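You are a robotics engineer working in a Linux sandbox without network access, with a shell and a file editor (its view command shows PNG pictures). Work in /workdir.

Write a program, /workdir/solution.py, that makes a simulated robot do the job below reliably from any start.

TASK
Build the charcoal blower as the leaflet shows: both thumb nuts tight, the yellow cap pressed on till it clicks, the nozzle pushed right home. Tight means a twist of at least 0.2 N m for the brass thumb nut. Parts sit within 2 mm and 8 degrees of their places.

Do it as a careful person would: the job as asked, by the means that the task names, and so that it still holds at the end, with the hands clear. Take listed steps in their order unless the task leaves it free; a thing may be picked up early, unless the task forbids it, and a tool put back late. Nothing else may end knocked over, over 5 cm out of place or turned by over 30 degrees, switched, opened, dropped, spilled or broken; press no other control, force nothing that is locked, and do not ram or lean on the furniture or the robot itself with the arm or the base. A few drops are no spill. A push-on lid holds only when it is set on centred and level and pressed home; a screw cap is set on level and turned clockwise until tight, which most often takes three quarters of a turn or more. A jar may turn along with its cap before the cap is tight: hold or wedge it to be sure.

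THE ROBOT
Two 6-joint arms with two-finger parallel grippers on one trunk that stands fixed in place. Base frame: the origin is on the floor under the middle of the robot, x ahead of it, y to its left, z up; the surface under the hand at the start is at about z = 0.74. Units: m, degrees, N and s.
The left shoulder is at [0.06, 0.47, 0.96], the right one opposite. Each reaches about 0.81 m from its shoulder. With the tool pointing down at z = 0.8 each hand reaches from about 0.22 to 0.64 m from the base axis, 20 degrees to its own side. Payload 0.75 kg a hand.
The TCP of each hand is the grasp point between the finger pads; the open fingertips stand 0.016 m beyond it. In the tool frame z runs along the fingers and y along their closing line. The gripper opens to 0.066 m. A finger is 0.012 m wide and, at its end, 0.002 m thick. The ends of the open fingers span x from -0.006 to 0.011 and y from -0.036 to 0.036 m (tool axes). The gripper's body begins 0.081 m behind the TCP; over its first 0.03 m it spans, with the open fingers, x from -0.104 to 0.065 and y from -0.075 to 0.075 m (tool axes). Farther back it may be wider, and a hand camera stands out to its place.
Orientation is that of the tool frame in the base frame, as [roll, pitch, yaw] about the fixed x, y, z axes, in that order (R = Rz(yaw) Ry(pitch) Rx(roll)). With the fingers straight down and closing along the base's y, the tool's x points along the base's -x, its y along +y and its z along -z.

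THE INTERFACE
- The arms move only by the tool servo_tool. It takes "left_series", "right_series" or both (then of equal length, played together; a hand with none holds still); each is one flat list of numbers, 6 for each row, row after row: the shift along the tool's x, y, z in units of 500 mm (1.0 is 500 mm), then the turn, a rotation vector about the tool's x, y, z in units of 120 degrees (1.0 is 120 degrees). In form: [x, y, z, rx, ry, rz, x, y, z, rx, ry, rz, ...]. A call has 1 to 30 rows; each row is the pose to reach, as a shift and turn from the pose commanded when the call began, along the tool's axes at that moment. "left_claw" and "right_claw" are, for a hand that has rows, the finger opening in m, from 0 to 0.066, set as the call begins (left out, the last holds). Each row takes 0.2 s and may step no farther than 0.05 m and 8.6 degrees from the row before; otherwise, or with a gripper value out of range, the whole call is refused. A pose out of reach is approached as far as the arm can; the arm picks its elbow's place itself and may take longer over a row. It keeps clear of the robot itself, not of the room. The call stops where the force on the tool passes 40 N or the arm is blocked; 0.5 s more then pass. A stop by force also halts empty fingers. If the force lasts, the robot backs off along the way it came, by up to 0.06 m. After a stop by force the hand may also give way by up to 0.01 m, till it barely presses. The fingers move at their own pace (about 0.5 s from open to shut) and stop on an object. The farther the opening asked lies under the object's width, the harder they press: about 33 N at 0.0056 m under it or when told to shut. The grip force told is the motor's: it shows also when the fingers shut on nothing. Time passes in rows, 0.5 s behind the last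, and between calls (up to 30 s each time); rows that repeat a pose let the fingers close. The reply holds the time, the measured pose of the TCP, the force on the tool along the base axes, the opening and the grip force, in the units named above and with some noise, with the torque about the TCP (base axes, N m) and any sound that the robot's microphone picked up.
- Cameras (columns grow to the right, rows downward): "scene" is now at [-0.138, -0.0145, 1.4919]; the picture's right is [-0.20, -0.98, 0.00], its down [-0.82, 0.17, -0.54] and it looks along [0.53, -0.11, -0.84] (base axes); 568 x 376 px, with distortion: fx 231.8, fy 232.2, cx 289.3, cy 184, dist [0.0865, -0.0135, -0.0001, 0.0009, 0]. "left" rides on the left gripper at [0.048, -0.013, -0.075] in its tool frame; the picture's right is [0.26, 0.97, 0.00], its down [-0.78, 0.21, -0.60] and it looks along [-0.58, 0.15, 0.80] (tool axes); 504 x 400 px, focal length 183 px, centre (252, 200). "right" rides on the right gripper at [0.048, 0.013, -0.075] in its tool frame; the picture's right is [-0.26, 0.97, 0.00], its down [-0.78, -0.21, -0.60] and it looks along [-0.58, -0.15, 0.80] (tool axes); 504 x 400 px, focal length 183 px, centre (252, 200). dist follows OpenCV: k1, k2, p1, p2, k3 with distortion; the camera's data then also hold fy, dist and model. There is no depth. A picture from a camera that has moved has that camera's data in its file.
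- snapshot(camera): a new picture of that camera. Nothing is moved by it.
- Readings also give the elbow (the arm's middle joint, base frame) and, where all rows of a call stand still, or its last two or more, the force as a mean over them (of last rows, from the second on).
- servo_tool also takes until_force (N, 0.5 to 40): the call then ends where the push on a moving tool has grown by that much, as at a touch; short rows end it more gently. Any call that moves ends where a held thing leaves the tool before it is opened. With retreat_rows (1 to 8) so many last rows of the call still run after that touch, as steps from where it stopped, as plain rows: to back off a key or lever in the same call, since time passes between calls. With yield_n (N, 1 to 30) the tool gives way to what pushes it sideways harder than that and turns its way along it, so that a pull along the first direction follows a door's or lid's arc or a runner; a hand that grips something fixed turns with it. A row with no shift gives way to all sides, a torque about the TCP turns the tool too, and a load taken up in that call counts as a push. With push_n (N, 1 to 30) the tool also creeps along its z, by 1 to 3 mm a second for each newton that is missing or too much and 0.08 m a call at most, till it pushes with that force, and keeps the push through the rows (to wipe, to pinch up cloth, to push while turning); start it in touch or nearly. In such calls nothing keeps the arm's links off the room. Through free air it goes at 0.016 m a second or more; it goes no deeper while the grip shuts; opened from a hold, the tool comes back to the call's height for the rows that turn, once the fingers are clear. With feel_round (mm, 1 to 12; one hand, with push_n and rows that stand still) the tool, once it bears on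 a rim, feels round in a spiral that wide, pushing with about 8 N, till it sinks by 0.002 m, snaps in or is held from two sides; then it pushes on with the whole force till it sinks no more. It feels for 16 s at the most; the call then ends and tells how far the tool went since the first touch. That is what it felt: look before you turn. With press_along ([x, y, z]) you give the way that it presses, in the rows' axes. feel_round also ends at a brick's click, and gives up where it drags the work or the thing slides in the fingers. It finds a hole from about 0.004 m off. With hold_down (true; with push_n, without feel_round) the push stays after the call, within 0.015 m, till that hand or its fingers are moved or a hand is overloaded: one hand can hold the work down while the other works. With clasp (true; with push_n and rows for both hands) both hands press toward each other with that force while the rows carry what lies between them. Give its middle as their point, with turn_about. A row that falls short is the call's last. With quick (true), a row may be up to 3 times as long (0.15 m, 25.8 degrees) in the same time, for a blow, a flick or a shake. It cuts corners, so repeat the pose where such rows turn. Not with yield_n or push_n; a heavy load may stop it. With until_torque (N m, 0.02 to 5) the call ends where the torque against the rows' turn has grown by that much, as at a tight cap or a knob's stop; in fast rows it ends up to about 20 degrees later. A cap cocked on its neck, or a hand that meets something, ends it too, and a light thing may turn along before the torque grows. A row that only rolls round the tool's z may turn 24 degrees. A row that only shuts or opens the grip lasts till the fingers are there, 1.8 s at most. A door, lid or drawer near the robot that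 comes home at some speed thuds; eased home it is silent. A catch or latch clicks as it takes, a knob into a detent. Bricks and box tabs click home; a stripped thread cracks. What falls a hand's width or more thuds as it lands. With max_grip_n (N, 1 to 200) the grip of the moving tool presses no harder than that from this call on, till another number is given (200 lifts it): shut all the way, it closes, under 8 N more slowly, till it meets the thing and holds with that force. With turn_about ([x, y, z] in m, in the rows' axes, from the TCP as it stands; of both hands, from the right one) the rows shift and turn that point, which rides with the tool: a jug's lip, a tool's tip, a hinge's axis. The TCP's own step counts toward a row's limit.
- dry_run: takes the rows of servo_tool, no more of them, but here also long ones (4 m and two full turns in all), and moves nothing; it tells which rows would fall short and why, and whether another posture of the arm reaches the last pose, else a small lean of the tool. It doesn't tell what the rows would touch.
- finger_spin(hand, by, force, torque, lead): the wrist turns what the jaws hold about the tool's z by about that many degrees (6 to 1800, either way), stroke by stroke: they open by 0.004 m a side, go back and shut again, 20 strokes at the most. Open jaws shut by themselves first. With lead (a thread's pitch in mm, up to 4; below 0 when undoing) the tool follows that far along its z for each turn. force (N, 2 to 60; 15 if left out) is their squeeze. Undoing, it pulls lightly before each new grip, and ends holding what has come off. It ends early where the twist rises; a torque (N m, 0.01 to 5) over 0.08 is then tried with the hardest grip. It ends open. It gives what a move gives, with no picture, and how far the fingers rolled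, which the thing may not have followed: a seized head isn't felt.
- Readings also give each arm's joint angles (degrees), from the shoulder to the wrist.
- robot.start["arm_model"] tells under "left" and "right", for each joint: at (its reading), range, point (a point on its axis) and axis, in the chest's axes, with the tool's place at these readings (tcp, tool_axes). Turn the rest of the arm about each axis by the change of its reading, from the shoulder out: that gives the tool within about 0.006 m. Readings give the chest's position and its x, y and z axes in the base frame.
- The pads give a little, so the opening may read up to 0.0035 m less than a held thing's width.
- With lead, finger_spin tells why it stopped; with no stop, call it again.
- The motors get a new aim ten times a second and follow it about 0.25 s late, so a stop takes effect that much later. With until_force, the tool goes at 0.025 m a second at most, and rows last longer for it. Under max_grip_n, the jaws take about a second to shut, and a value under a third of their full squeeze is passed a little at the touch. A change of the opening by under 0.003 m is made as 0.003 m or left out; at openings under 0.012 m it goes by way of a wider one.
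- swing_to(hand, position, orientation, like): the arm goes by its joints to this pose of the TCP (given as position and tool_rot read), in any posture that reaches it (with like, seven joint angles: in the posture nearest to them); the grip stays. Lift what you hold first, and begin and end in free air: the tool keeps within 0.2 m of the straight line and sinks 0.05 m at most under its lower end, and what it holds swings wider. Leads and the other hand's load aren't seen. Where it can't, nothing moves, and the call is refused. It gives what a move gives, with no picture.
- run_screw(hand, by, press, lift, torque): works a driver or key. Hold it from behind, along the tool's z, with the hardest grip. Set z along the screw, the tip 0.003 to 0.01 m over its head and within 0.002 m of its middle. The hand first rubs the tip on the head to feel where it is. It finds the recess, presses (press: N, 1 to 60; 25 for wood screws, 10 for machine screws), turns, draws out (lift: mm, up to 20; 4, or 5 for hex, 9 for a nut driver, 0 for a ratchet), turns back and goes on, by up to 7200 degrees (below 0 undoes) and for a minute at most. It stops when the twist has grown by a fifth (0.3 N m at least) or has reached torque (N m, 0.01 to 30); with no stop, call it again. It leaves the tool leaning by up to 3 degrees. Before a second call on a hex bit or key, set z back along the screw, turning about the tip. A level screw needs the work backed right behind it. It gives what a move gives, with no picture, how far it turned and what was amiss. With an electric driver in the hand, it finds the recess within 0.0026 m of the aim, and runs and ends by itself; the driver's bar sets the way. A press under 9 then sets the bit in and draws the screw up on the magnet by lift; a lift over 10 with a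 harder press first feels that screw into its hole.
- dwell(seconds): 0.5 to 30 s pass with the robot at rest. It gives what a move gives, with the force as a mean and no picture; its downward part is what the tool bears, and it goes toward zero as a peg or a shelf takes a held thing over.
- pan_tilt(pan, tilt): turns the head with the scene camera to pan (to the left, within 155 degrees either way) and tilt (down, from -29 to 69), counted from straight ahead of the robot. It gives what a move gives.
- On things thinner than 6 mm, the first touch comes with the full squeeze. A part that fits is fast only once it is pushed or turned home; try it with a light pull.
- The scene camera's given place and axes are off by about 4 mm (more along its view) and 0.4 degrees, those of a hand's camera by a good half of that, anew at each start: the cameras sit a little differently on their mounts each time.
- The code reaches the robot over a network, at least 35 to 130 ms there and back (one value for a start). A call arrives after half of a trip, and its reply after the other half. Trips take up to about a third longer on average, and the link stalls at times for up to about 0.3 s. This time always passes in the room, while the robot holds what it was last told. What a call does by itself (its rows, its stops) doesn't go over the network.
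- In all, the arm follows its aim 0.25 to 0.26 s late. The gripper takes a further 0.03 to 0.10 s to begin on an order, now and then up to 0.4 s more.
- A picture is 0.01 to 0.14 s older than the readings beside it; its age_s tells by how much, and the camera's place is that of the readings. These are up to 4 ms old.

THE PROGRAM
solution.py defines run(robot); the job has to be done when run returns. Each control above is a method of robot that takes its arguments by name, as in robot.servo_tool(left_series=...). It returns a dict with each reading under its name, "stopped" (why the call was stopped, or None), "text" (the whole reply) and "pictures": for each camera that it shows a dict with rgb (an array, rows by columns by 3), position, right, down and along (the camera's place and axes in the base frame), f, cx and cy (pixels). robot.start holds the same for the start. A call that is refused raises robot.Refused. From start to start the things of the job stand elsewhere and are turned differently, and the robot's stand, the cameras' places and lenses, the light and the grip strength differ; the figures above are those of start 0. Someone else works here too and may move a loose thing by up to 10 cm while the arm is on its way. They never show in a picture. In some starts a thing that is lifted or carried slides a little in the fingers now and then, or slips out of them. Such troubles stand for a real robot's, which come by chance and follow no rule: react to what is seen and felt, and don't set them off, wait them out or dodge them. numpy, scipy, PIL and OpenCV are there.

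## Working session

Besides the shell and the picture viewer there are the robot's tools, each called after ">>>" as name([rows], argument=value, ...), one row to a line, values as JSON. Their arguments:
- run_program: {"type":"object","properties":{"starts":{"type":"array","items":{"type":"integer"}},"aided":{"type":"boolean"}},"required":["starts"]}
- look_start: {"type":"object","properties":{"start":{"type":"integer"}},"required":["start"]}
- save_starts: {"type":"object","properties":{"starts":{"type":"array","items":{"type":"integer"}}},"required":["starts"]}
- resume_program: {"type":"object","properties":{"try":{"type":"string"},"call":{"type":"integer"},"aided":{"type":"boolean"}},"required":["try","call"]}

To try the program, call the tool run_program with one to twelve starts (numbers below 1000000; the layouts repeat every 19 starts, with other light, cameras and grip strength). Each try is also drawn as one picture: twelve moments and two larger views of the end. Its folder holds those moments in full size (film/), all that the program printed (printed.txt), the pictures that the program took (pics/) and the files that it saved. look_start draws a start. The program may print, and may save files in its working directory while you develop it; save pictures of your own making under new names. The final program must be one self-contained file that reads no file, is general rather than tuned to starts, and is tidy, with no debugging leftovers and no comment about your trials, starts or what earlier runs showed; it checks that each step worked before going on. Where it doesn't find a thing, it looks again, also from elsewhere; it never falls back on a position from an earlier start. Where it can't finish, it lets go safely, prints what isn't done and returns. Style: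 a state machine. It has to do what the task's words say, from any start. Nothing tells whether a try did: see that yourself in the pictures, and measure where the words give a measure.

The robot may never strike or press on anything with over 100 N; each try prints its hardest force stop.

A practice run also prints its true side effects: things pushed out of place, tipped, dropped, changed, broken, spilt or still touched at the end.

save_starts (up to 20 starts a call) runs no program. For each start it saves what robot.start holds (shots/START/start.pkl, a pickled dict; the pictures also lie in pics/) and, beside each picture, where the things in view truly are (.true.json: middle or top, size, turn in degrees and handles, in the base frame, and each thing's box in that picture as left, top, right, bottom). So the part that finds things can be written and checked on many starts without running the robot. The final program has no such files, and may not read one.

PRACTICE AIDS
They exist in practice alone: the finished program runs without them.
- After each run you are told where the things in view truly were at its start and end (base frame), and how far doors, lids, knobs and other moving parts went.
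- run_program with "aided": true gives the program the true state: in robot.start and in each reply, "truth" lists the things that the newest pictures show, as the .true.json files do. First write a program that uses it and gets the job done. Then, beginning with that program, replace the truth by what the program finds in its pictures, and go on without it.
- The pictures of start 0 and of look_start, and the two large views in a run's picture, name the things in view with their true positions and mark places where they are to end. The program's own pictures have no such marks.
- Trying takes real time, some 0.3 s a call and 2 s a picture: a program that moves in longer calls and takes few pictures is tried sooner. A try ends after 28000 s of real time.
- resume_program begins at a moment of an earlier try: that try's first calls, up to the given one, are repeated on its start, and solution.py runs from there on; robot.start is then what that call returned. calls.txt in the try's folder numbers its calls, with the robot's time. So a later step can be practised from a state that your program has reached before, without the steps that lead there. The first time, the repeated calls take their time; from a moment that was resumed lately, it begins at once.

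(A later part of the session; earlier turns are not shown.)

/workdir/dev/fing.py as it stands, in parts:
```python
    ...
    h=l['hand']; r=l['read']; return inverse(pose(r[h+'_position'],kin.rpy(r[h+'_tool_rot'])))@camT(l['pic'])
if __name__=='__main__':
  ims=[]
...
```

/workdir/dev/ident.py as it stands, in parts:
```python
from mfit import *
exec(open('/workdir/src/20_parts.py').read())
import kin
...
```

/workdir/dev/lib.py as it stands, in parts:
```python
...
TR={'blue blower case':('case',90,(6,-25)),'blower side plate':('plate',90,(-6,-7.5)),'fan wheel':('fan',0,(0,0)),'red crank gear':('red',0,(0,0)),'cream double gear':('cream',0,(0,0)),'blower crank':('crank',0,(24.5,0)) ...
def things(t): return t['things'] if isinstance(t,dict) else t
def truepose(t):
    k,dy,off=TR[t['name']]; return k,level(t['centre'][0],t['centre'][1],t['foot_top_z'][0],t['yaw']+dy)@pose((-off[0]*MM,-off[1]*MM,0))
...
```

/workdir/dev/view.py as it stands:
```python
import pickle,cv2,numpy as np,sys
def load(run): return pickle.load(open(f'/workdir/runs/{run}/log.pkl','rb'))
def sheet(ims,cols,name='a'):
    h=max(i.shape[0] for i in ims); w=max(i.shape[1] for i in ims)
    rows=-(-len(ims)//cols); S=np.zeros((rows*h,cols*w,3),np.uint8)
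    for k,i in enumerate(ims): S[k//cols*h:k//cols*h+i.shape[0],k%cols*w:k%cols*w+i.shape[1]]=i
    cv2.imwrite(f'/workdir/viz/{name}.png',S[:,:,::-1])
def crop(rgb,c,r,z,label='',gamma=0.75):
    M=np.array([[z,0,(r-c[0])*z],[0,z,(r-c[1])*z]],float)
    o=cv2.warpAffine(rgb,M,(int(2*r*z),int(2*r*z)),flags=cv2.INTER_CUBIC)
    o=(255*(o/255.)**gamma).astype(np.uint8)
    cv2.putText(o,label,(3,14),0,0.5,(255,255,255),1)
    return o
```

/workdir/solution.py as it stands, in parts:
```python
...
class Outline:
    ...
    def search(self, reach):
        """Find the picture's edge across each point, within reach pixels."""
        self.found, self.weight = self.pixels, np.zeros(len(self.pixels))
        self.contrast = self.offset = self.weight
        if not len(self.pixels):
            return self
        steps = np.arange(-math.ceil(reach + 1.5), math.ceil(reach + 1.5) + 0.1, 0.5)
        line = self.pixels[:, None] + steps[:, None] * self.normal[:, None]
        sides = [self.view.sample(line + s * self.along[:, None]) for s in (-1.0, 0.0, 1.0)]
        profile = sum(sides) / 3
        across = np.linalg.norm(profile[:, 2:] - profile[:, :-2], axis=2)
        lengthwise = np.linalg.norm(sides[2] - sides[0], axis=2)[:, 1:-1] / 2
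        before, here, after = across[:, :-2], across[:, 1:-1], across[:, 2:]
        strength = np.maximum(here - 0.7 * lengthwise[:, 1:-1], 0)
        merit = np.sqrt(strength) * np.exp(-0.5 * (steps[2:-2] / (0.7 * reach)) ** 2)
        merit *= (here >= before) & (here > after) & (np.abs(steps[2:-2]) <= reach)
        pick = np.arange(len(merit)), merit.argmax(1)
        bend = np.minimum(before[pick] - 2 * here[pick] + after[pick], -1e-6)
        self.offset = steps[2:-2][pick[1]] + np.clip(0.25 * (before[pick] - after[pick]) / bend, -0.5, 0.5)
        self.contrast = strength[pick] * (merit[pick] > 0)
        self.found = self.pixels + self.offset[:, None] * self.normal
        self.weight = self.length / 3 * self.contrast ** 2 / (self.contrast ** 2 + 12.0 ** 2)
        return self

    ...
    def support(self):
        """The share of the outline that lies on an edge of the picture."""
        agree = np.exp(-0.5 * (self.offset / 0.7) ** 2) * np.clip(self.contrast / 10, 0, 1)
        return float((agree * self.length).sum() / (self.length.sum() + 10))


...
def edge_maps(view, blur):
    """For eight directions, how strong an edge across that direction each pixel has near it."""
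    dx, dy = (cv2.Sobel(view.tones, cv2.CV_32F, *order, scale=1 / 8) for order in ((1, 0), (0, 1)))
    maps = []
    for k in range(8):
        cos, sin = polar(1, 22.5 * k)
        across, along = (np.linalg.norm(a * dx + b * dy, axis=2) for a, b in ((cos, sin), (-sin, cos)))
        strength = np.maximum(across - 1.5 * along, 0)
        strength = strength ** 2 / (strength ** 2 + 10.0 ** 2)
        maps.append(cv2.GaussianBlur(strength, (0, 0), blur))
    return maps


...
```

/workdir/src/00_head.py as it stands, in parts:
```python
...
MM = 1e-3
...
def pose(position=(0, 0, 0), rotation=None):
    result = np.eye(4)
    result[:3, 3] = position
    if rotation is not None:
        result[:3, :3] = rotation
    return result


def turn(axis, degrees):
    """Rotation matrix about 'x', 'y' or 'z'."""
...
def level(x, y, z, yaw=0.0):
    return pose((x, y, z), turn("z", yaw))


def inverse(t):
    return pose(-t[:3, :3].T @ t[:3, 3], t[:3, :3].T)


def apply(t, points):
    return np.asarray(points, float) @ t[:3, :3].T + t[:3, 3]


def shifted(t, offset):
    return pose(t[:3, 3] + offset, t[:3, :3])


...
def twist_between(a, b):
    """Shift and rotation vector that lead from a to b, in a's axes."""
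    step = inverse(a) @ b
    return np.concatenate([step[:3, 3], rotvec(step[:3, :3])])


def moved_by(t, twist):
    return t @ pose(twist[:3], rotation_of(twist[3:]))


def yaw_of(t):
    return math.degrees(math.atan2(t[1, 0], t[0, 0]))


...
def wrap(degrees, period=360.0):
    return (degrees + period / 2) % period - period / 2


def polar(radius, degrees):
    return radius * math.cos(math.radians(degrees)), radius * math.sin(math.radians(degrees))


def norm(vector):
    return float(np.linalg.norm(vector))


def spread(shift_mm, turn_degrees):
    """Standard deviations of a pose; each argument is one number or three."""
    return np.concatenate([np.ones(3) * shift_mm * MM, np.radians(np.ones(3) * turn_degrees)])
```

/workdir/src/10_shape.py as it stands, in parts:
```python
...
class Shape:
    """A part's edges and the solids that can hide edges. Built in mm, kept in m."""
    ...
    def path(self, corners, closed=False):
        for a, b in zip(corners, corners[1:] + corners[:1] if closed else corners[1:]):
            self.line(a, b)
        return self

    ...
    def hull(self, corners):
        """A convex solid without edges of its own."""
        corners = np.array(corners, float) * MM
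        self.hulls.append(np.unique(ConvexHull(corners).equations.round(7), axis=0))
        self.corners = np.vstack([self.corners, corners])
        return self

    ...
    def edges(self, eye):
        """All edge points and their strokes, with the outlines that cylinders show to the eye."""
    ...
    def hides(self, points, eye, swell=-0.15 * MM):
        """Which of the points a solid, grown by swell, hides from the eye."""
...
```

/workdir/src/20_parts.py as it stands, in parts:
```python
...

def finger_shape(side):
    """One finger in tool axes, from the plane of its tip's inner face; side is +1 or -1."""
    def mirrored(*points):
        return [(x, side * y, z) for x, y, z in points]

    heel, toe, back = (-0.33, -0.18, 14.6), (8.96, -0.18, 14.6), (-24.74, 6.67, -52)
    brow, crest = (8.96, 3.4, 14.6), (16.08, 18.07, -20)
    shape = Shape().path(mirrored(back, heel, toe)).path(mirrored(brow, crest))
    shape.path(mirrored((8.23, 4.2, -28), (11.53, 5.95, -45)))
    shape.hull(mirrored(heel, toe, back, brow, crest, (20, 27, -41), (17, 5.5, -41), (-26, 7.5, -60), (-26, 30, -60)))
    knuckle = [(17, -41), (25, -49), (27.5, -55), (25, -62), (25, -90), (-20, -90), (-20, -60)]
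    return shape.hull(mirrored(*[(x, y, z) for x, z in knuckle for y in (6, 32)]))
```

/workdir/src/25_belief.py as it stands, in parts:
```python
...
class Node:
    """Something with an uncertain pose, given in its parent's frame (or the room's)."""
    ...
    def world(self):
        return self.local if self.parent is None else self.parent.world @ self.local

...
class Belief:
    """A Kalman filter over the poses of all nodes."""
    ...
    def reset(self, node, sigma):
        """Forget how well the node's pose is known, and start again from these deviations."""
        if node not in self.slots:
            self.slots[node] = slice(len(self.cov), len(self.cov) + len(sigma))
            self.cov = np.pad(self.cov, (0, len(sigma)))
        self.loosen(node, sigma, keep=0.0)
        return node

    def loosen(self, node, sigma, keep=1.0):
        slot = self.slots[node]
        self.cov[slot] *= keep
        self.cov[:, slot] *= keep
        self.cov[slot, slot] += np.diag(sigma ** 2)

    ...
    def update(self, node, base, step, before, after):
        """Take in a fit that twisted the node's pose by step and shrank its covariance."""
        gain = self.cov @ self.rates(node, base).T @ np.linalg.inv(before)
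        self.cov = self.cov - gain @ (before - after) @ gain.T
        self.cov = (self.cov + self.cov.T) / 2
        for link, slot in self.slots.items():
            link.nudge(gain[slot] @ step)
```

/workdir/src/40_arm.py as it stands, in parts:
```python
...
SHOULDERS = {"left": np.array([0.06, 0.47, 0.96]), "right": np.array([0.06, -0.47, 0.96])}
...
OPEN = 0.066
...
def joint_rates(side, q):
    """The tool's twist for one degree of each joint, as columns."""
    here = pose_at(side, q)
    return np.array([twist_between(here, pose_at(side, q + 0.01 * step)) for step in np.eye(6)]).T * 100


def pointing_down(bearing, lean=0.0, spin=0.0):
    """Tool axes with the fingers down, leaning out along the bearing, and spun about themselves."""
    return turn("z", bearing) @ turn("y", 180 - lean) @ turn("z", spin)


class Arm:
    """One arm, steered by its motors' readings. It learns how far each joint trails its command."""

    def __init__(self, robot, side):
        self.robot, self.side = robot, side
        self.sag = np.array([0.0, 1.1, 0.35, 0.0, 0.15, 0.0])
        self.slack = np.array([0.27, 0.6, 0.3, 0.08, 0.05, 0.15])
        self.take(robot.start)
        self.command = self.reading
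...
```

View /workdir/viz/a.png

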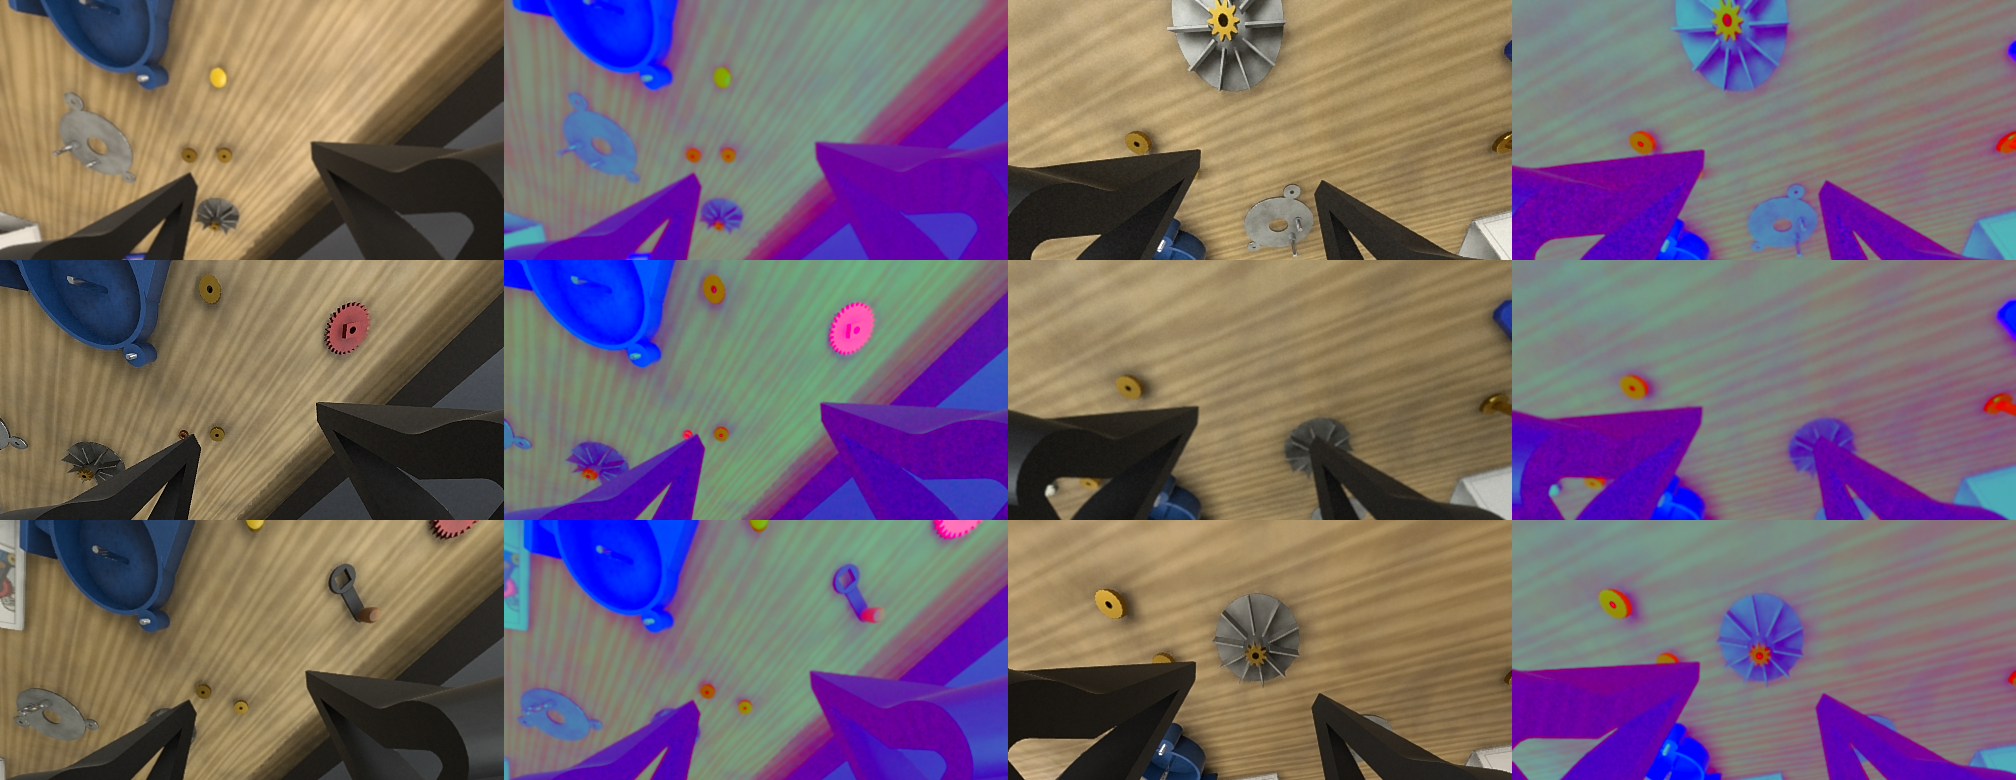

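```bash
cd /workdir && mkdir -p dev/old && cp src/30_fit.py dev/old/ && cat > src/30_fit.py <<'E'

# ---------------------------------------------------------------- fitting shapes to pictures

class View:
    """A picture of a hand's camera. Poses and points here are in the camera's frame."""

    def __init__(self, picture):
        self.rgb = np.asarray(picture["rgb"])
        self.focal = float(picture["f"])
        self.centre = np.array([picture["cx"], picture["cy"]]) - 0.5
        self.size = np.array(self.rgb.shape[1::-1])
        self.tones = cv2.GaussianBlur(255 * (self.rgb.astype(np.float32) / 255) ** 0.8, (0, 0), 0.6)
        logs = np.log(cv2.GaussianBlur(self.rgb.astype(np.float32), (0, 0), 0.8) + 6)
        self.colours = np.dstack([logs[..., 0] - logs[..., 1], logs[..., 2] - logs[..., 1], logs[..., 1]])
        self.maps = {}

    def project(self, points):
        return self.centre + self.focal * points[..., :2] / np.maximum(points[..., 2:], 1e-3)

    def rays(self, pixels):
        flat = (np.asarray(pixels, float) - self.centre) / self.focal
        return np.concatenate([flat, np.ones(flat.shape[:-1] + (1,))], -1)

    def sample(self, pixels):
        pixels = pixels.astype(np.float32)
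        return cv2.remap(self.tones, pixels[..., 0], pixels[..., 1], cv2.INTER_CUBIC, borderMode=cv2.BORDER_REPLICATE)

    def edge_maps(self, blur):
        """For eight directions, how strong an edge across that direction each pixel has near it."""
        if not self.maps:
            dx, dy = (cv2.Sobel(self.tones, cv2.CV_32F, *order, scale=1 / 8) for order in ((1, 0), (0, 1)))
            across = [np.linalg.norm(cv2.addWeighted(dx, cos, dy, sin, 0), axis=2)
                      for cos, sin in (polar(1, 22.5 * k) for k in range(8))]
            clear = [np.maximum(across[k] - 1.5 * across[k - 4], 0) ** 2 for k in range(8)]
            self.maps[0] = [c / (c + 8.0 ** 2) for c in clear]
        if blur not in self.maps:
            self.maps[blur] = [cv2.GaussianBlur(m, (0, 0), blur) for m in self.maps[0]]
        return self.maps[blur]


def unhidden(points, screens):
    """Which points lie behind none of the screens: (shape, pose, margin)."""
    free = np.ones(len(points), bool)
    for shape, place, margin in screens:
        into = inverse(place)
        free[free] = ~shape.hides(apply(into, points[free]), into[:3, 3], margin)
    return free


class Outline:
    """The edge points that a shape at some pose shows in a view."""

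    def __init__(self, view, shape, place, screens):
        self.view = view
        points, strokes = shape.edges(inverse(place)[:3, 3])
        ends = [view.project(apply(place, points + s * strokes)) for s in (-0.5, 0.5)]
        along, pixels = ends[1] - ends[0], (ends[0] + ends[1]) / 2
        length = np.linalg.norm(along, axis=1)
        keep = (pixels > 3).all(1) & (pixels < view.size - 4).all(1) & (length > 0.2)
        keep[keep] = unhidden(apply(place, points[keep]), [(shape, place, -0.15 * MM)] + screens)
        self.points, self.pixels, self.length = points[keep], pixels[keep], np.minimum(length[keep], 4.0)
        self.along = along[keep] / length[keep, None]
        self.normal = self.along[:, ::-1] * (1, -1)
        self.extent = float(self.length.sum())

    def search(self, reach):
        """Find the picture's edge across each point, within reach pixels."""
        if not len(self.pixels):
            self.found, self.weight, self.offset, self.contrast = self.pixels, self.length, self.length, self.length
            return self
        steps = np.arange(-math.ceil(reach + 1.5), math.ceil(reach + 1.5) + 0.1, 0.5)
        line = self.pixels[:, None] + steps[:, None] * self.normal[:, None]
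        sides = [self.view.sample(line + s * self.along[:, None]) for s in (-1.0, 0.0, 1.0)]
        profile = sum(sides) / 3
        across = np.linalg.norm(profile[:, 2:] - profile[:, :-2], axis=2)
        lengthwise = np.linalg.norm(sides[2] - sides[0], axis=2)[:, 2:-2] / 2
        before, here, after = across[:, :-2], across[:, 1:-1], across[:, 2:]
        strength = np.maximum(here - 0.7 * lengthwise, 0)
        merit = np.sqrt(strength) * np.exp(-0.5 * (steps[2:-2] / (0.7 * reach)) ** 2)
        merit *= (here >= before) & (here > after) & (np.abs(steps[2:-2]) <= reach)
        pick = np.arange(len(merit)), merit.argmax(1)
        bend = np.minimum(before[pick] - 2 * here[pick] + after[pick], -1e-6)
        self.offset = steps[2:-2][pick[1]] + np.clip(0.25 * (before[pick] - after[pick]) / bend, -0.5, 0.5)
        self.contrast = strength[pick] * (merit[pick] > 0)
        self.found = self.pixels + self.offset[:, None] * self.normal
        self.weight = self.length / 3 * self.contrast ** 2 / (self.contrast ** 2 + 12.0 ** 2)
        return self

    def misses(self, place):
        """How far the points lie from their edges at this pose, and how that changes with its twist."""
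        seen = apply(place, self.points)
        slope = np.c_[self.normal, -(self.normal * seen[:, :2]).sum(1) / seen[:, 2]]
        slope = (slope * self.view.focal / seen[:, 2:]) @ place[:3, :3]
        return ((self.view.project(seen) - self.found) * self.normal).sum(1), np.c_[slope, np.cross(self.points, slope)]

    def support(self):
        """The share of the outline that lies on an edge of the picture."""
        agree = np.exp(-0.5 * (self.offset / 0.7) ** 2) * np.clip(self.contrast / 10, 0, 1)
        return float(agree @ self.length / (self.extent + 10))

    def best_shift(self, blur, reach):
        """The shift in the picture that lays the outline best on edges, with its score."""
        width, maps = 2 * reach + 1, self.view.edge_maps(blur)
        spots = np.round(self.pixels).astype(int)[:, :, None] + np.arange(-reach, reach + 1)
        columns, rows = spots[:, 0].clip(0, self.view.size[0] - 1), spots[:, 1].clip(0, self.view.size[1] - 1)
        bins = np.round(np.degrees(np.arctan2(self.normal[:, 1], self.normal[:, 0])) / 22.5).astype(int) % 8
        total = np.zeros((width, width))
        for k, strength in enumerate(maps):
            these = bins == k
            total += np.tensordot(self.length[these], strength[rows[these, :, None], columns[these, None, :]], 1)
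        row, column = np.unravel_index(total.argmax(), total.shape)
        return total.max() / (self.extent + 10), np.array([column, row], float) - reach


class Match:
    """A shape's pose, fitted to a view's edges from a first guess, and drawn toward what was expected."""

    def __init__(self, view, shape, screens, guess, expected, doubt, reaches):
        self.place, stiffness = guess, np.linalg.inv(doubt)
        for reach in reaches:
            outline = Outline(view, shape, self.place, screens).search(reach)
            for width in (0.8, 0.5, 0.3):
                misses, rows = outline.misses(self.place)
                weight = outline.weight / (1 + (misses / (width * reach)) ** 2) ** 2 / (0.5 * reach) ** 2
                self.doubt = np.linalg.inv(stiffness + rows.T @ (rows * weight[:, None]))
                pull = stiffness @ twist_between(self.place, expected) - rows.T @ (misses * weight)
                self.place = moved_by(self.place, self.doubt @ pull)
        self.outline = Outline(view, shape, self.place, screens).search(1.5)
        self.support = self.outline.support()
        self.step = twist_between(expected, self.place)
        self.surprise = math.sqrt(self.step @ stiffness @ self.step)


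def silhouette(view, shape, place, screens):
    """Rows and columns of the pixels where the shape shows."""
    corners = view.project(apply(place, shape.corners))
    low, high = (np.clip(p, 0, view.size - 1).astype(int) for p in (corners.min(0), corners.max(0) + 1))
    pixels = np.mgrid[low[0]:high[0], low[1]:high[1]].reshape(2, -1).T
    rays, depth = view.rays(pixels), apply(place, shape.corners)[:, 2]
    keep = ~unhidden(rays * depth.max(), [(shape, place, 0.0)])
    keep[keep] = unhidden(rays[keep] * depth.min(), screens)
    return pixels[keep, 1], pixels[keep, 0]
E
cat > dev/colours.py <<'E'
from lib import *
SH={k:globals()[k+'_shape']() for k,_,_ in TR.values()}; FS={s:finger_shape(s) for s in(1,-1)}
out={**pickle.load(open('cal_011_start0.pkl','rb')),**pickle.load(open('cal_011_start6.pkl','rb'))}
S={k:[] for k in SH}
for (run,h),(M,good,dq) in out.items():
    L=[l for l in load(run) if l['hand']==h]; W=[]
    for q,T,err,sup,reading in good:
        if sup<0.55: continue
        l=[l for l in L if np.allclose(l['q'],q)][0]; v=View(l['pic']); scr=[(FS[s],inverse(M)@pose((0,s*0.033,0)),0.003) for s in(1,-1)]
        px=np.mgrid[0:504:4,0:400:4].reshape(2,-1).T; r=v.rays(px); w=r@T[:3,:3].T; d=(0.74-T[2,3])/np.minimum(w[:,2],-1e-6); P=T[:3,3]+w*d[:,None]
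        ok=(P[:,0]>0.25)&(P[:,0]<0.78)&(np.abs(P[:,1])<0.45)&unhidden(r,scr); c=v.colours[px[ok,1],px[ok,0]]
        if ok.sum()<1500: continue
        wood=np.median(c,0); W.append(np.r_[wood,1.48*np.median(np.abs(c-wood),0)])
        for t in things(l['truth']):
            if t['name'] in TR:
                k,B=truepose(t); ix=silhouette(v,SH[k],inverse(T)@B,scr)
                if len(ix[0])>60 and norm(B[:3,3]-T[:3,3])<0.4: S[k].append(np.median(v.colours[ix]-wood,0))
    if W: print(run,h,np.mean(W,0).round(2),np.std(W,0)[:3].round(3))
for k,s in S.items(): print(k.ljust(7),len(s),*[np.percentile(np.array(s)[:,j],[2,15,50,85,98]).round(2) for j in range(3)])
E
cd dev && python3 colours.py
```

```text
011_start0 right [ 0.17 -0.33  5.03  0.01  0.04  0.15] [0.003 0.011 0.081]
011_start0 left [ 0.14 -0.33  5.05  0.02  0.05  0.14] [0.004 0.012 0.065]
011_start2 right [ 0.12 -0.28  4.94  0.02  0.03  0.2 ] [0.004 0.009 0.104]
011_start2 left [ 0.13 -0.31  4.89  0.02  0.04  0.15] [0.003 0.007 0.051]
011_start6 right [ 0.13 -0.33  4.96  0.02  0.04  0.18] [0.003 0.011 0.087]
011_start6 left [ 0.17 -0.35  4.89  0.02  0.05  0.16] [0.004 0.01  0.068]
011_start9 right [ 0.2  -0.36  4.94  0.03  0.05  0.23] [0.008 0.01  0.122]
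011_start9 left [ 0.16 -0.33  4.84  0.03  0.05  0.22] [0.009 0.011 0.137]
case    58 [-0.65 -0.59 -0.56 -0.46 -0.34] [0.57 0.68 0.72 0.74 0.77] [-1.24 -0.98 -0.85 -0.74 -0.56]
plate   30 [-0.15 -0.14 -0.14 -0.13 -0.12] [0.23 0.24 0.26 0.27 0.28] [-0.15 -0.12 -0.05  0.04  0.1 ]
fan     56 [-0.14 -0.13 -0.12 -0.11 -0.09] [0.16 0.19 0.22 0.25 0.26] [-0.85 -0.71 -0.49 -0.18 -0.06]
red     32 [0.49 0.54 0.79 0.86 0.9 ] [0.1  0.17 0.22 0.27 0.29] [-1.2  -1.03 -0.88 -0.54 -0.4 ]
cream   47 [-0.13 -0.13 -0.12 -0.11 -0.11] [0.18 0.2  0.21 0.22 0.23] [0.03 0.08 0.23 0.3  0.4 ]
crank   51 [-0.12 -0.1  -0.05 -0.01  0.17] [-0.1   0.09  0.16  0.24  0.27] [-1.29 -1.08 -0.83 -0.69 -0.47]
nozzle  46 [-0.14 -0.14 -0.12 -0.06  0.03] [-0.04  0.13  0.22  0.26  0.27] [-1.12 -0.62 -0.23  0.05  0.25]
nut     103 [-0.08  0.06  0.11  0.12  0.13] [-0.73 -0.69 -0.63 -0.5  -0.22] [-0.57 -0.45 -0.27  0.19  0.66]
cap     49 [0.02 0.03 0.03 0.05 0.07] [-0.99 -0.88 -0.76 -0.64 -0.59] [-0.2  -0.01  0.15  0.24  0.27]
bush    42 [0.23 0.27 0.31 0.35 0.36] [-0.32 -0.3  -0.24 -0.2  -0.15] [-0.91 -0.85 -0.67 -0.41 -0.26]
```

```bash
cd /workdir && cat >> src/20_parts.py <<'E'


# Colours as log(red / green) and log(blue / green), counted from those of the table's wood.
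TINTS = {"wood": (0, 0), "grey": (-0.13, 0.23), "blue": (-0.5, 0.65), "red": (0.62, 0.2),
         "yellow": (0.08, -0.58), "bronze": (0.27, -0.2)}

# Name, shape, its colours (the main one first), and the turn after which it looks the same.
KIT = (("case", case_shape, ("blue",), 360), ("plate", plate_shape, ("grey",), 360),
       ("fan", fan_shape, ("grey", "yellow"), 36), ("nozzle", nozzle_shape, ("grey",), 360),
       ("crank", crank_shape, ("grey", "bronze", "red"), 360), ("red gear", red_shape, ("red",), 90),
       ("cream gear", cream_shape, ("grey",), 180), ("nut", nut_shape, ("yellow", "bronze"), 0),
       ("other nut", nut_shape, ("yellow", "bronze"), 0), ("cap", cap_shape, ("yellow",), 0),
       ("bush", bush_shape, ("bronze", "red"), 0))
E
python3 - <<'E'
s=open('/workdir/src/20_parts.py').read()
s=s.replace('''def finger_shape(side):
    """One finger in tool axes, from the plane of its tip's inner face; side is +1 or -1."""
    def mirrored(*points):
        return [(x, side * y, z) for x, y, z in points]

''','''def add_finger(shape, side, gap):
    """One finger in tool axes; side is +1 or -1."""
    def mirrored(*points):
        return [(x, side * (y + gap / 2), z) for x, y, z in points]

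''').replace("shape = Shape().path(mirrored(back, heel, toe))","shape.path(mirrored(back, heel, toe))").replace('''    return shape.hull(mirrored(*[(x, y, z) for x, z in knuckle for y in (6, 32)]))
''','''    return shape.hull(mirrored(*[(x, y, z) for x, z in knuckle for y in (6, 32)]))


def fingers_shape(gap):
    return add_finger(add_finger(Shape(), 1, gap / MM), -1, gap / MM)
''')
open('/workdir/src/20_parts.py','w').write(s)
s=open('/workdir/src/40_arm.py').read()
a=s.index('class Arm:')
s=s[:a]+'''class Linkage(Node):
    """The tool's pose by the motors' readings, with the joints' zeros and the shoulder's place unknown."""

    SIGMA = np.array([1.2, 0.7, 0.7, 3.5, 2.5, 3.5, 5 * MM, 5 * MM, 3 * MM])

    def __init__(self, side):
        super().__init__()
        self.side, self.errors, self.q = side, np.zeros(9), np.zeros(6)

    def nudge(self, step):
        self.errors = self.errors + step
        self.local = self.pose_at(self.q)

    def rates(self):
        return np.c_[joint_rates(self.side, self.q + self.errors[:6]), np.r_[self.local[:3, :3].T, np.zeros((3, 3))]]

    def pose_at(self, q):
        return shifted(pose_at(self.side, q + self.errors[:6]), self.errors[6:])

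    def joints_at(self, tool):
        return joints_at(self.side, shifted(tool, -self.errors[6:])) - self.errors[:6]


class Arm:
    """One arm. It learns how far each joint trails its command, and where the tool truly is."""

    UNMODELLED = spread(1.2, 0.3)

    def __init__(self, robot, side, belief):
        self.robot, self.side, self.belief = robot, side, belief
        self.shoulder = SHOULDERS[side]
        self.sag = np.array([0.0, 1.1, 0.35, 0.0, 0.15, 0.0])
        self.slack = np.array([0.27, 0.6, 0.3, 0.08, 0.05, 0.15])
        self.linkage = belief.reset(Linkage(side), Linkage.SIGMA)
        self.tool = belief.reset(Node(parent=self.linkage), self.UNMODELLED)
        self.take(robot.start)
        self.command = pose_at(side, self.q)
        picture = robot.start["pictures"][side]
        axes = Rotation.from_matrix(np.array([picture[k] for k in ("right", "down", "along")]).T).as_matrix()
        mount = inverse(self.command) @ pose(picture["position"], axes)
        self.camera = belief.reset(Node(mount, self.tool), spread(2.2, 0.2))

    @property
    def q(self):
        return self.linkage.q

    def take(self, reply):
        """Note a reply's readings. What was seen of the tool's true pose fades as the arm moves."""
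        self.reply, self.gap = reply, reply[self.side + "_finger_gap"]
        self.force = np.array(reply[self.side + "_ft_force"])
        axes = Rotation.from_euler("xyz", reply[self.side + "_tool_rot"], degrees=True).as_matrix()
        q = joints_at(self.side, pose(reply[self.side + "_position"], axes))
        keep = math.exp(-norm(q - self.q) / 80)
        self.linkage.q, self.linkage.local = q, self.linkage.pose_at(q)
        self.tool.local = moved_by(np.eye(4), keep * twist_between(np.eye(4), self.tool.local))
        self.belief.loosen(self.tool, self.UNMODELLED * math.sqrt(1 - keep ** 2), keep)

    def joints_for(self, target):
        return self.linkage.joints_at(target @ inverse(self.tool.local))
'''
open('/workdir/src/40_arm.py','w').write(s)
E
cat > src/50_sight.py <<'E'

# ---------------------------------------------------------------- seeing the parts

TABLE = 0.74
TABLE_EDGES = ((0.225, 0.80), (-0.56, 0.62))


class Part(Node):
    def __init__(self, name, make_shape, tints, period):
        super().__init__()
        self.name, self.shape, self.period = name, make_shape(), period
        self.tints = [list(TINTS).index(t) for t in tints]
        corners = self.shape.corners
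        self.middle = (corners.min(0) + corners.max(0)) / 2
        self.radius = float(np.linalg.norm(corners[:, :2] - self.middle[:2], axis=1).max())
        self.known, self.match = False, None

    @property
    def centre(self):
        return apply(self.world, self.middle)


class Sight:
    """Keeps track of the parts, and of the arms' errors, by the hands' pictures."""

    def __init__(self, belief, arms):
        self.belief, self.arms = belief, arms
        self.parts = {entry[0]: belief.reset(Part(*entry), spread(1, 1)) for entry in KIT}
        self.wood, self.looks = {}, {arm: 0 for arm in arms}

    def look(self, arm, picture, wanted=()):
        """Take in a picture: follow the known parts that it shows and seek those that are lost."""
        view = View(picture)
        view.camera = arm.camera
        view.hands = [(fingers_shape(a.gap), a.tool) for a in self.arms]
        if self.looks[arm] < 3 and arm.gap > OPEN - 0.5 * MM:
            self.find_fingers(view, arm)
        self.looks[arm] += 1
        self.read_colours(view, arm)
        for part in self.parts.values():
            part.match = self.follow(view, part) if part.known else None
        for part in self.parts.values():
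            if not part.known:
                part.match = self.discover(view, part)
        return view

    def screens(self, view, part=None):
        into = inverse(view.camera.world)
        screens = [(shape, into @ node.world, 1.2 * MM) for shape, node in view.hands]
        if part is None:
            return screens
        here = part.centre - view.camera.world[:3, 3]
        for other in self.parts.values():
            there = other.centre - view.camera.world[:3, 3]
            apart = norm(np.cross(here, there)) / norm(here)
            if other.known and other is not part and apart < 1.5 * (part.radius + other.radius) + 20 * MM:
                screens.append((other.shape, into @ other.world, 0.3 * MM))
        return screens

    def find_fingers(self, view, arm):
        """The fingers' edges tell how the camera sits on its mount."""
        expected = inverse(arm.camera.local)
        doubt = self.belief.doubt(arm.tool, arm.camera) + np.diag(spread(0.4, 0.1) ** 2)
        size = np.sqrt(np.diag(doubt)[:3])
        guesses = [expected @ pose(size * (x, y, z)) for x in (-1, 1) for y in (-1, 1) for z in (-1, 1)]
        shape = fingers_shape(arm.gap)
        best = max((Match(view, shape, [], guess, expected, doubt, (8, 5, 3, 2, 1.5)) for guess in guesses),
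                   key=lambda match: match.support)
        if best.support > 0.5:
            after = np.minimum(best.doubt + np.diag(spread(0.3, 0.05) ** 2), np.inf)
            self.belief.update(arm.tool, arm.camera, best.step, doubt, after)

    def read_colours(self, view, arm):
        """Mark where the table may show, and give each pixel the tint that is nearest to it."""
        pixels = np.mgrid[0:view.size[1]:4, 0:view.size[0]:4][::-1].reshape(2, -1).T
        spots = self.on_table(view, pixels)
        free = unhidden(view.rays(pixels), [(s, p, 2.5 * MM) for s, p, _ in self.screens(view)])
        for axis, (low, high) in enumerate(TABLE_EDGES):
            free &= (spots[:, axis] > low) & (spots[:, axis] < high)
        coarse = free.reshape(-1, math.ceil(view.size[0] / 4)).astype(np.uint8)
        view.table = cv2.resize(coarse, tuple(view.size), interpolation=cv2.INTER_NEAREST) > 0
        colours = view.colours[view.table][:, :2]
        woody = colours[(np.abs(colours - self.wood.get(arm, (0.16, -0.32))) < (0.13, 0.18)).all(1)]
        if len(woody) > 8000 or arm not in self.wood:
            self.wood[arm] = np.median(woody, 0) if len(woody) else np.array([0.16, -0.32])
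        own = (view.colours[..., :2] - self.wood[arm]).astype(np.float32)
        view.tints = np.argmin([(own[..., 0] - a) ** 2 + 0.4 * (own[..., 1] - b) ** 2 for a, b in TINTS.values()], 0)

    @staticmethod
    def on_table(view, pixels, height=0.0):
        camera = view.camera.world
        rays = view.rays(pixels) @ camera[:3, :3].T
        return camera[:3, 3] + rays * (TABLE + height - camera[2, 3]) / np.minimum(rays[..., 2:], -1e-6)

    def fit(self, view, part, screens, tries=3):
        """The part's best match in the view within what is doubted of its pose, or None if it is out of sight."""
        expected = inverse(view.camera.world) @ part.world
        middle = apply(expected, part.middle)
        scale = view.focal / max(middle[2], 0.02)
        outline = Outline(view, part.shape, expected, screens)
        if middle[2] < 0.02 or outline.extent < max(25.0, 2.5 * part.radius * scale):
            return None
        size = part.radius * scale
        sight = expected[:3, :3].T @ middle * 0.25 / size
        blur = np.diag(np.r_[np.ones(3) * 0.2 / scale, np.array([0.4, 0.4, 0.15]) / size] ** 2)
        blur[:3, :3] += np.outer(sight, sight)
        doubt = self.belief.doubt(part, view.camera) + blur
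        guesses = self.guesses(view, part, screens, expected, doubt, scale)
        reaches = (4, 3, 2, 1.5) if size > 25 else (2.5, 2, 1.5)
        best = max((Match(view, part.shape, screens, guess, expected, doubt, reaches) for guess in guesses[:tries]),
                   key=lambda match: match.support - 0.002 * match.surprise ** 2)
        best.before = doubt
        best.after = best.doubt + blur @ (np.eye(6) - np.linalg.solve(doubt, best.doubt)) @ np.linalg.solve(doubt, doubt - blur)
        best.pixels = silhouette(view, part.shape, best.place, screens)
        best.colour = float(np.isin(view.tints[best.pixels], part.tints).sum() / (len(best.pixels[0]) + 1))
        return best
E
echo
```

```text
(no output)
```

```bash
cd /workdir && python3 - <<'E'
s=open('src/50_sight.py').read()
s=s.replace('''            after = np.minimum(best.doubt + np.diag(spread(0.3, 0.05) ** 2), np.inf)
            self.belief.update(arm.tool, arm.camera, best.step, doubt, after)''','''            self.belief.update(arm.tool, arm.camera, best.step, doubt, best.doubt)''')
s=s[:s.index('    def fit(self')]+'''    def fit(self, view, part):
        """The part's best match within what is doubted of its pose, or None if too little of it shows."""
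        expected = inverse(view.camera.world) @ part.world
        middle = apply(expected, part.middle)
        if middle[2] < 0.03 or norm(middle) > 0.6:
            return None
        scale, screens = view.focal / middle[2], self.screens(view, part)
        size = part.radius * scale
        if Outline(view, part.shape, expected, screens).extent < max(25.0, 2.5 * size):
            return None
        depth = expected[:3, :3].T @ middle * 0.25 / size
        doubt = self.belief.doubt(part, view.camera)
        doubt += np.diag(np.r_[np.ones(3) * 0.2 / scale, np.array([0.4, 0.4, 0.15]) / size] ** 2)
        doubt[:3, :3] += np.outer(depth, depth)
        aside = (expected[:2, :3] - np.outer(middle[:2] / middle[2], expected[2, :3])) * scale
        reach = min(40, round(2.5 * math.sqrt(np.linalg.eigvalsh(aside @ doubt[:3, :3] @ aside.T)[1])))
        swing = min(part.period / 2, 2.5 * math.degrees(math.sqrt(doubt[5, 5])))
        guesses = [expected] + first_guesses(view, part, screens, expected, swing, reach)[:3]
        reaches = (4, 3, 2, 1.5) if size > 25 else (2.5, 2, 1.5)
        best = max((Match(view, part.shape, screens, guess, expected, doubt, reaches) for guess in guesses),
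                   key=lambda match: match.support - 0.003 * match.surprise ** 2)
        best.mask = silhouette(view, part.shape, best.place, screens)
        core = cv2.erode(best.mask, np.ones((3, 3))) > 0
        best.colour = np.isin(view.tints[core], part.tints).sum() / (core.sum() + 1)
        best.share = best.mask.sum() / part.area(best.place, view.focal)
        return best

    def accept(self, view, part, match):
        self.belief.update(part, view.camera, match.step, match.prior, match.doubt)
        view.explained |= cv2.dilate(match.mask, np.ones((7, 7))) > 0
        return match

    def follow(self, view, part):
        """Correct a known part's pose; a lying one that should show well, and doesn't, is lost."""
        match = self.fit(view, part)
        if match and match.colour > 0.6 and match.support > 0.25 and match.surprise < 6:
            return self.accept(view, part, match)
        if match and part.parent is None and match.share > 0.7:
            part.known = False
        return None

    def discover(self, view):
        """Give each patch of colour that no part explains to the lost part that fits it best."""
        for tint in {part.tints[0] for part in self.parts.values() if not part.known}:
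            patches = ((view.tints == tint) & view.table & ~view.explained).astype(np.uint8)
            patches = cv2.morphologyEx(patches, cv2.MORPH_OPEN, np.ones((3, 3)))
            count, labels, stats, centres = cv2.connectedComponentsWithStats(patches)
            for k in sorted(range(1, count), key=lambda k: -stats[k, cv2.CC_STAT_AREA]):
                lost = [p for p in self.parts.values() if not p.known and p.tints[0] == tint]
                last = {part: part.local for part in lost}
                trials = [(self.try_patch(view, part, labels == k, centres[k]), part) for part in lost]
                trials = [(match, part) for match, part in trials if match]
                if trials:
                    match, found = max(trials, key=lambda trial: trial[0].merit)
                    found.known, found.match = True, self.accept(view, found, match)
                    del last[found]
                for part, local in last.items():
                    part.local = local

    def try_patch(self, view, part, patch, centre):
        """Lay the part on the patch; the match if it explains the patch well."""
        into = inverse(view.camera.world)
        spot = self.on_table(view, centre, part.middle[2] / 2)
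        guess = into @ level(*(spot - part.middle)[:2], TABLE)
        scale = view.focal / apply(guess, part.middle)[2]
        if not 0.2 < patch.sum() / part.area(guess, view.focal) < 2.0 or part.radius * scale < 4.5:
            return None
        reach = round(3 + 0.35 * part.radius * scale)
        guesses = first_guesses(view, part, self.screens(view), guess, part.period / 2, reach, patch) or [guess]
        found = view.camera.world @ guesses[0]
        part.local = level(*self.on_table(view, view.project(guesses[0][:3, 3]))[:2], TABLE, yaw_of(found))
        self.belief.reset(part, spread(np.array([15, 15, 0.2]), np.array([0.2, 0.2, 4.0])))
        match = self.fit(view, part)
        if not match or match.share < 0.75:
            return None
        around = [cv2.dilate(match.mask, np.ones((n, n))) > 0 for n in (5, 9)]
        covered = (patch & around[0]).sum() / patch.sum()
        apart = (view.tints[around[1] & ~around[0]] == 0).mean()
        match.merit = match.colour * covered * (0.5 + match.support)
        match.facts = covered, apart
        if match.colour < 0.75 or covered < 0.9 or apart < 0.5 or match.support < 0.3:
            return None
        return match


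def first_guesses(view, part, screens, expected, swing, reach, patch=None):
    """Poses turned by up to swing degrees and shifted by up to reach pixels, the likeliest first."""
    scale = view.focal / apply(expected, part.middle)[2]
    step = 3.0 if part.period < 360 else 5.0
    turns = np.arange(-(swing // step), swing // step + 1) * step
    if len(turns) == 1 and reach < 2:
        return []
    blur = float(np.clip(round(part.radius * scale / 40), 1, 3))
    scored = []
    for degrees in turns:
        guess = expected @ pose(part.middle, turn("z", degrees)) @ pose(-part.middle)
        score, shift = Outline(view, part.shape, guess, screens).best_shift(blur, reach)
        scored.append((score, shifted(guess, np.append(shift / scale, 0))))
    scores = [score for score, _ in scored]
    peaks = [entry for k, entry in enumerate(scored) if entry[0] >= max(scores[max(k - 1, 0):k + 2])]
    return [guess for _, guess in sorted(peaks, key=lambda entry: -entry[0])]
'''
s=s.replace('''        for part in self.parts.values():
            if not part.known:
                part.match = self.discover(view, part)
''','''        self.discover(view)
''').replace("        view.camera = arm.camera\n","        view.camera, view.explained = arm.camera, np.zeros(view.rgb.shape[:2], bool)\n")
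s=s.replace('''        return apply(self.world, self.middle)
''','''        return apply(self.world, self.middle)

    def area(self, place, focal):
        """How many pixels the part would cover at this pose if nothing hid it."""
        seen = apply(place, self.shape.corners)
        flat = seen[:, :2] / np.maximum(seen[:, 2:], 1e-3)
        low, size = flat.min(0), np.ptp(flat, axis=0)
        rays = np.c_[low + size * (np.mgrid[0:20, 0:20].reshape(2, -1).T + 0.5) / 20, np.ones(400)]
        return 1 + (~unhidden(rays * seen[:, 2].max(), [(self.shape, place, 0.0)])).mean() * size.prod() * focal ** 2
''')
open('src/50_sight.py','w').write(s)
s=open('src/30_fit.py').read()
s=s.replace("self.place, stiffness = guess, np.linalg.inv(doubt)","self.place, self.prior, stiffness = guess, doubt, np.linalg.inv(doubt)")
s=s.replace('''    """Rows and columns of the pixels where the shape shows."""''','''    """A mask of the pixels where the shape shows."""''').replace('''    return pixels[keep, 1], pixels[keep, 0]''','''    mask = np.zeros(view.rgb.shape[:2], np.uint8)
    mask[pixels[keep, 1], pixels[keep, 0]] = 1
    return mask''')
s=s.replace('''        spots = np.round(self.pixels).astype(int)[:, :, None] + np.arange(-reach, reach + 1)
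''','''        some = slice(None, None, 1 + len(self.pixels) // 300)
        normal, length = self.normal[some], self.length[some]
        spots = np.round(self.pixels[some]).astype(int)[:, :, None] + np.arange(-reach, reach + 1)
''').replace("np.arctan2(self.normal[:, 1], self.normal[:, 0])","np.arctan2(normal[:, 1], normal[:, 0])").replace("np.tensordot(self.length[these]","np.tensordot(length[these]").replace("total.max() / (self.extent + 10)","total.max() / (length.sum() + 10)")
open('src/30_fit.py','w').write(s)
E
cat > dev/replay.py <<'E'
from lib import *
import time
class Fake: pass
def reply(h,T,gap): return {h+'_position':T[:3,3],h+'_tool_rot':Rotation.from_matrix(T[:3,:3]).as_euler('xyz',degrees=True),h+'_finger_gap':gap,h+'_ft_force':[0,0,0]}
def truthmap(L):
    seen={}
    for l in L:
        for t in things(l['truth']):
            if t['name'] in TR: seen[(t['name'],tuple(t['centre']))]=truepose(t)
    return list(seen.values())
def report(S,TM):
    o=[]
    for p in S.parts.values():
        if not p.known: o.append(p.name[:5]+':?'); continue
        k=p.name.replace('other ','').split()[0]; T=min([T for kk,T in TM if kk==k],key=lambda T:norm(T[:3,3]-p.world[:3,3]))
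        d=(p.world[:3,3]-T[:3,3])*1000; o.append(f"{p.name[:5]}:{d[0]:.0f},{d[1]:.0f}"+(f",{wrap(yaw_of(p.world)-yaw_of(T),p.period):.0f}" if p.period else ''))
    return ' '.join(o)
if __name__=='__main__':
  for run in sys.argv[1:]:
    L=load(run); TM=truthmap(L); rb=Fake(); rb.start=pickle.load(open(f"/workdir/shots/{int(run.split('start')[1])}/start.pkl",'rb'))
    B=Belief(); A={h:Arm(rb,h,B) for h in('left','right')}; S=Sight(B,list(A.values())); t0=time.time()
    for h in A: S.look(A[h],rb.start['pictures'][h]); print(h,round(time.time()-t0,1),report(S,TM))
    for h in A: A[h].take(reply(h,pose(SHOULDERS[h]+(0.25,0,0.04),pointing_down(0)),0.066))
    for i,l in enumerate(L):
        a=A[l['hand']]; a.take(reply(a.side,l['reading'],l['gap'])); t0=time.time(); was={p:p.known for p in S.parts.values()}; S.look(a,l['pic'])
        ch=[('+' if p.known else '-')+p.name for p in was if was[p]!=p.known]
        if ch or i in(21,43): print(i,a.side[0],round(time.time()-t0,1),ch,report(S,TM))
        if i==21: a.take(reply(a.side,pose(SHOULDERS[a.side]+(0.25,0,0.04),pointing_down(0)),0.066))
    for a in A.values(): print((a.linkage.errors*np.r_[np.ones(6),np.ones(3)*1000]).round(1))
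E
cd dev && python3 replay.py 011_start0 011_start9
```

```text
left 2.4 case:? plate:-2,5,1 fan:-4,-1,1 nozzl:? crank:4,-1,1 red g:? cream:? nut:-1,0 other:-2,2 cap:1,1 bush:?
right 3.2 case:? plate:-2,6,1 fan:-5,-1,1 nozzl:? crank:5,-2,2 red g:? cream:? nut:-2,0 other:-2,2 cap:1,1 bush:?
0 r 1.9 ['+red gear', '+bush'] case:? plate:-2,6,1 fan:-5,-1,1 nozzl:? crank:5,-2,1 red g:10,4,5 cream:? nut:-2,0 other:-2,2 cap:2,1 bush:12,-4
2 r 1.4 ['+nozzle'] case:? plate:1,5,0 fan:-0,1,0 nozzl:129,-67,-103 crank:4,0,1 red g:7,3,3 cream:? nut:1,2 other:1,3 cap:3,2 bush:8,-2
4 r 1.2 ['-nozzle'] case:? plate:1,5,0 fan:-0,0,1 nozzl:? crank:5,0,1 red g:6,3,2 cream:? nut:1,1 other:1,2 cap:3,2 bush:8,-1
6 r 0.4 ['+cream gear'] case:? plate:1,5,0 fan:-0,0,1 nozzl:? crank:5,0,1 red g:6,3,1 cream:5,-1,76 nut:1,1 other:1,2 cap:3,2 bush:7,-1
7 r 0.8 ['+case'] case:4,4,0 plate:2,5,0 fan:0,1,1 nozzl:? crank:5,1,1 red g:7,3,1 cream:5,-0,76 nut:1,1 other:1,2 cap:3,2 bush:7,-1
21 r 0.3 [] case:3,4,1 plate:2,5,0 fan:1,0,1 nozzl:? crank:5,1,1 red g:6,3,1 cream:5,0,76 nut:2,1 other:2,2 cap:4,2 bush:7,-0
39 l 0.5 ['-bush'] case:3,4,1 plate:2,5,0 fan:1,2,0 nozzl:? crank:5,1,0 red g:6,3,1 cream:5,1,76 nut:2,2 other:2,3 cap:4,2 bush:?
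40 l 0.8 ['-nut'] case:3,4,1 plate:2,5,0 fan:1,2,0 nozzl:? crank:5,1,0 red g:6,3,1 cream:5,1,76 nut:? other:2,3 cap:3,2 bush:?
43 l 0.5 ['+nut'] case:3,4,1 plate:2,5,0 fan:1,2,0 nozzl:? crank:5,1,0 red g:6,3,1 cream:5,1,76 nut:2,2 other:2,3 cap:3,2 bush:?
[-0.1  0.2  0.   1.7 -0.1 -0.2 -0.6 -1.2  1.1]
[ 0.7  0.1 -0.2 -0.5 -2.6  2.8 -2.7 -2.3  1.3]
left 1.8 case:? plate:-11,14,6 fan:? nozzl:? crank:? red g:? cream:? nut:4,-12 other:5,-2 cap:16,-6 bush:?
right 4.2 case:? plate:-9,16,6 fan:9,-8,-2 nozzl:-6,-12,-2 crank:? red g:-0,-6,-7 cream:? nut:6,-8 other:6,1 cap:17,-2 bush:?
0 r 1.9 ['+cream gear'] case:? plate:-9,16,6 fan:9,-8,-2 nozzl:-6,-12,-2 crank:? red g:-0,-6,-7 cream:0,1,-63 nut:5,-8 other:6,1 cap:17,-2 bush:?
1 r 2.0 ['+case', '-nozzle'] case:0,10,-1 plate:-9,17,6 fan:8,-7,-2 nozzl:? crank:? red g:-0,-5,-7 cream:0,2,-62 nut:5,-7 other:6,2 cap:16,-1 bush:?
2 r 1.4 ['-cream gear', '+bush'] case:4,1,-1 plate:-8,19,5 fan:7,-2,-1 nozzl:? crank:? red g:2,0,-1 cream:? nut:5,-3 other:5,5 cap:15,2 bush:2,1
3 r 1.1 ['+nozzle', '+cream gear'] case:3,2,-0 plate:-3,8,2 fan:3,-0,-1 nozzl:-1,-0,-1 crank:? red g:0,1,-1 cream:-1,-0,-75 nut:1,-2 other:2,2 cap:6,0 bush:1,2
7 r 0.7 ['+crank'] case:0,4,0 plate:-0,6,0 fan:-0,2,-0 nozzl:-1,1,-0 crank:-0,2,-1 red g:-1,2,-1 cream:-1,1,-75 nut:-1,1 other:-0,3 cap:1,3 bush:0,3
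15 r 0.7 ['-nozzle'] case:0,3,0 plate:0,5,0 fan:-0,3,-0 nozzl:? crank:1,2,-0 red g:-0,2,-1 cream:1,1,-75 nut:-1,2 other:-0,3 cap:1,3 bush:0,2
18 r 0.4 ['+nozzle'] case:-0,4,0 plate:-0,5,0 fan:-0,3,-0 nozzl:1,1,-0 crank:1,3,-0 red g:-0,2,-0 cream:1,1,-75 nut:-1,2 other:-1,3 cap:0,3 bush:0,2
21 r 0.1 [] case:-0,4,0 plate:-0,5,0 fan:-1,3,-0 nozzl:0,1,-0 crank:0,2,-0 red g:-1,2,-0 cream:1,1,-75 nut:-1,2 other:-1,3 cap:0,3 bush:-0,2
23 l 0.5 ['-bush'] case:-0,3,0 plate:-0,4,0 fan:-1,2,0 nozzl:0,0,-0 crank:0,2,-0 red g:-1,1,-0 cream:1,1,-75 nut:-2,2 other:-1,2 cap:-0,2 bush:?
33 l 0.2 ['+bush'] case:0,3,0 plate:1,3,-0 fan:-0,3,0 nozzl:1,0,-0 crank:1,2,-0 red g:-0,1,-0 cream:1,0,-75 nut:-0,2 other:-0,3 cap:1,2 bush:0,1
41 l 0.4 ['-nut', '-other nut'] case:0,3,0 plate:1,3,-0 fan:-0,3,0 nozzl:1,0,-0 crank:1,2,-0 red g:-0,1,-0 cream:1,1,-75 nut:? other:? cap:1,3 bush:0,1
42 l 0.3 ['+nut', '+other nut'] case:0,3,0 plate:1,3,-0 fan:0,3,0 nozzl:1,1,-0 crank:1,2,-0 red g:-0,2,-0 cream:1,1,-75 nut:1,3 other:-0,2 cap:1,3 bush:1,1
43 l 0.3 ['-bush'] case:0,3,0 plate:1,3,-0 fan:0,3,0 nozzl:1,1,-0 crank:1,2,-0 red g:-0,1,-0 cream:1,1,-75 nut:0,3 other:-0,2 cap:1,3 bush:?
[-0.6  0.3  0.1  2.2 -0.   5.9  1.2  0.7  1.8]
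[-1.3 -0.3  0.4  4.6 -0.5 -3.7  1.7 -4.5  0.6]
```

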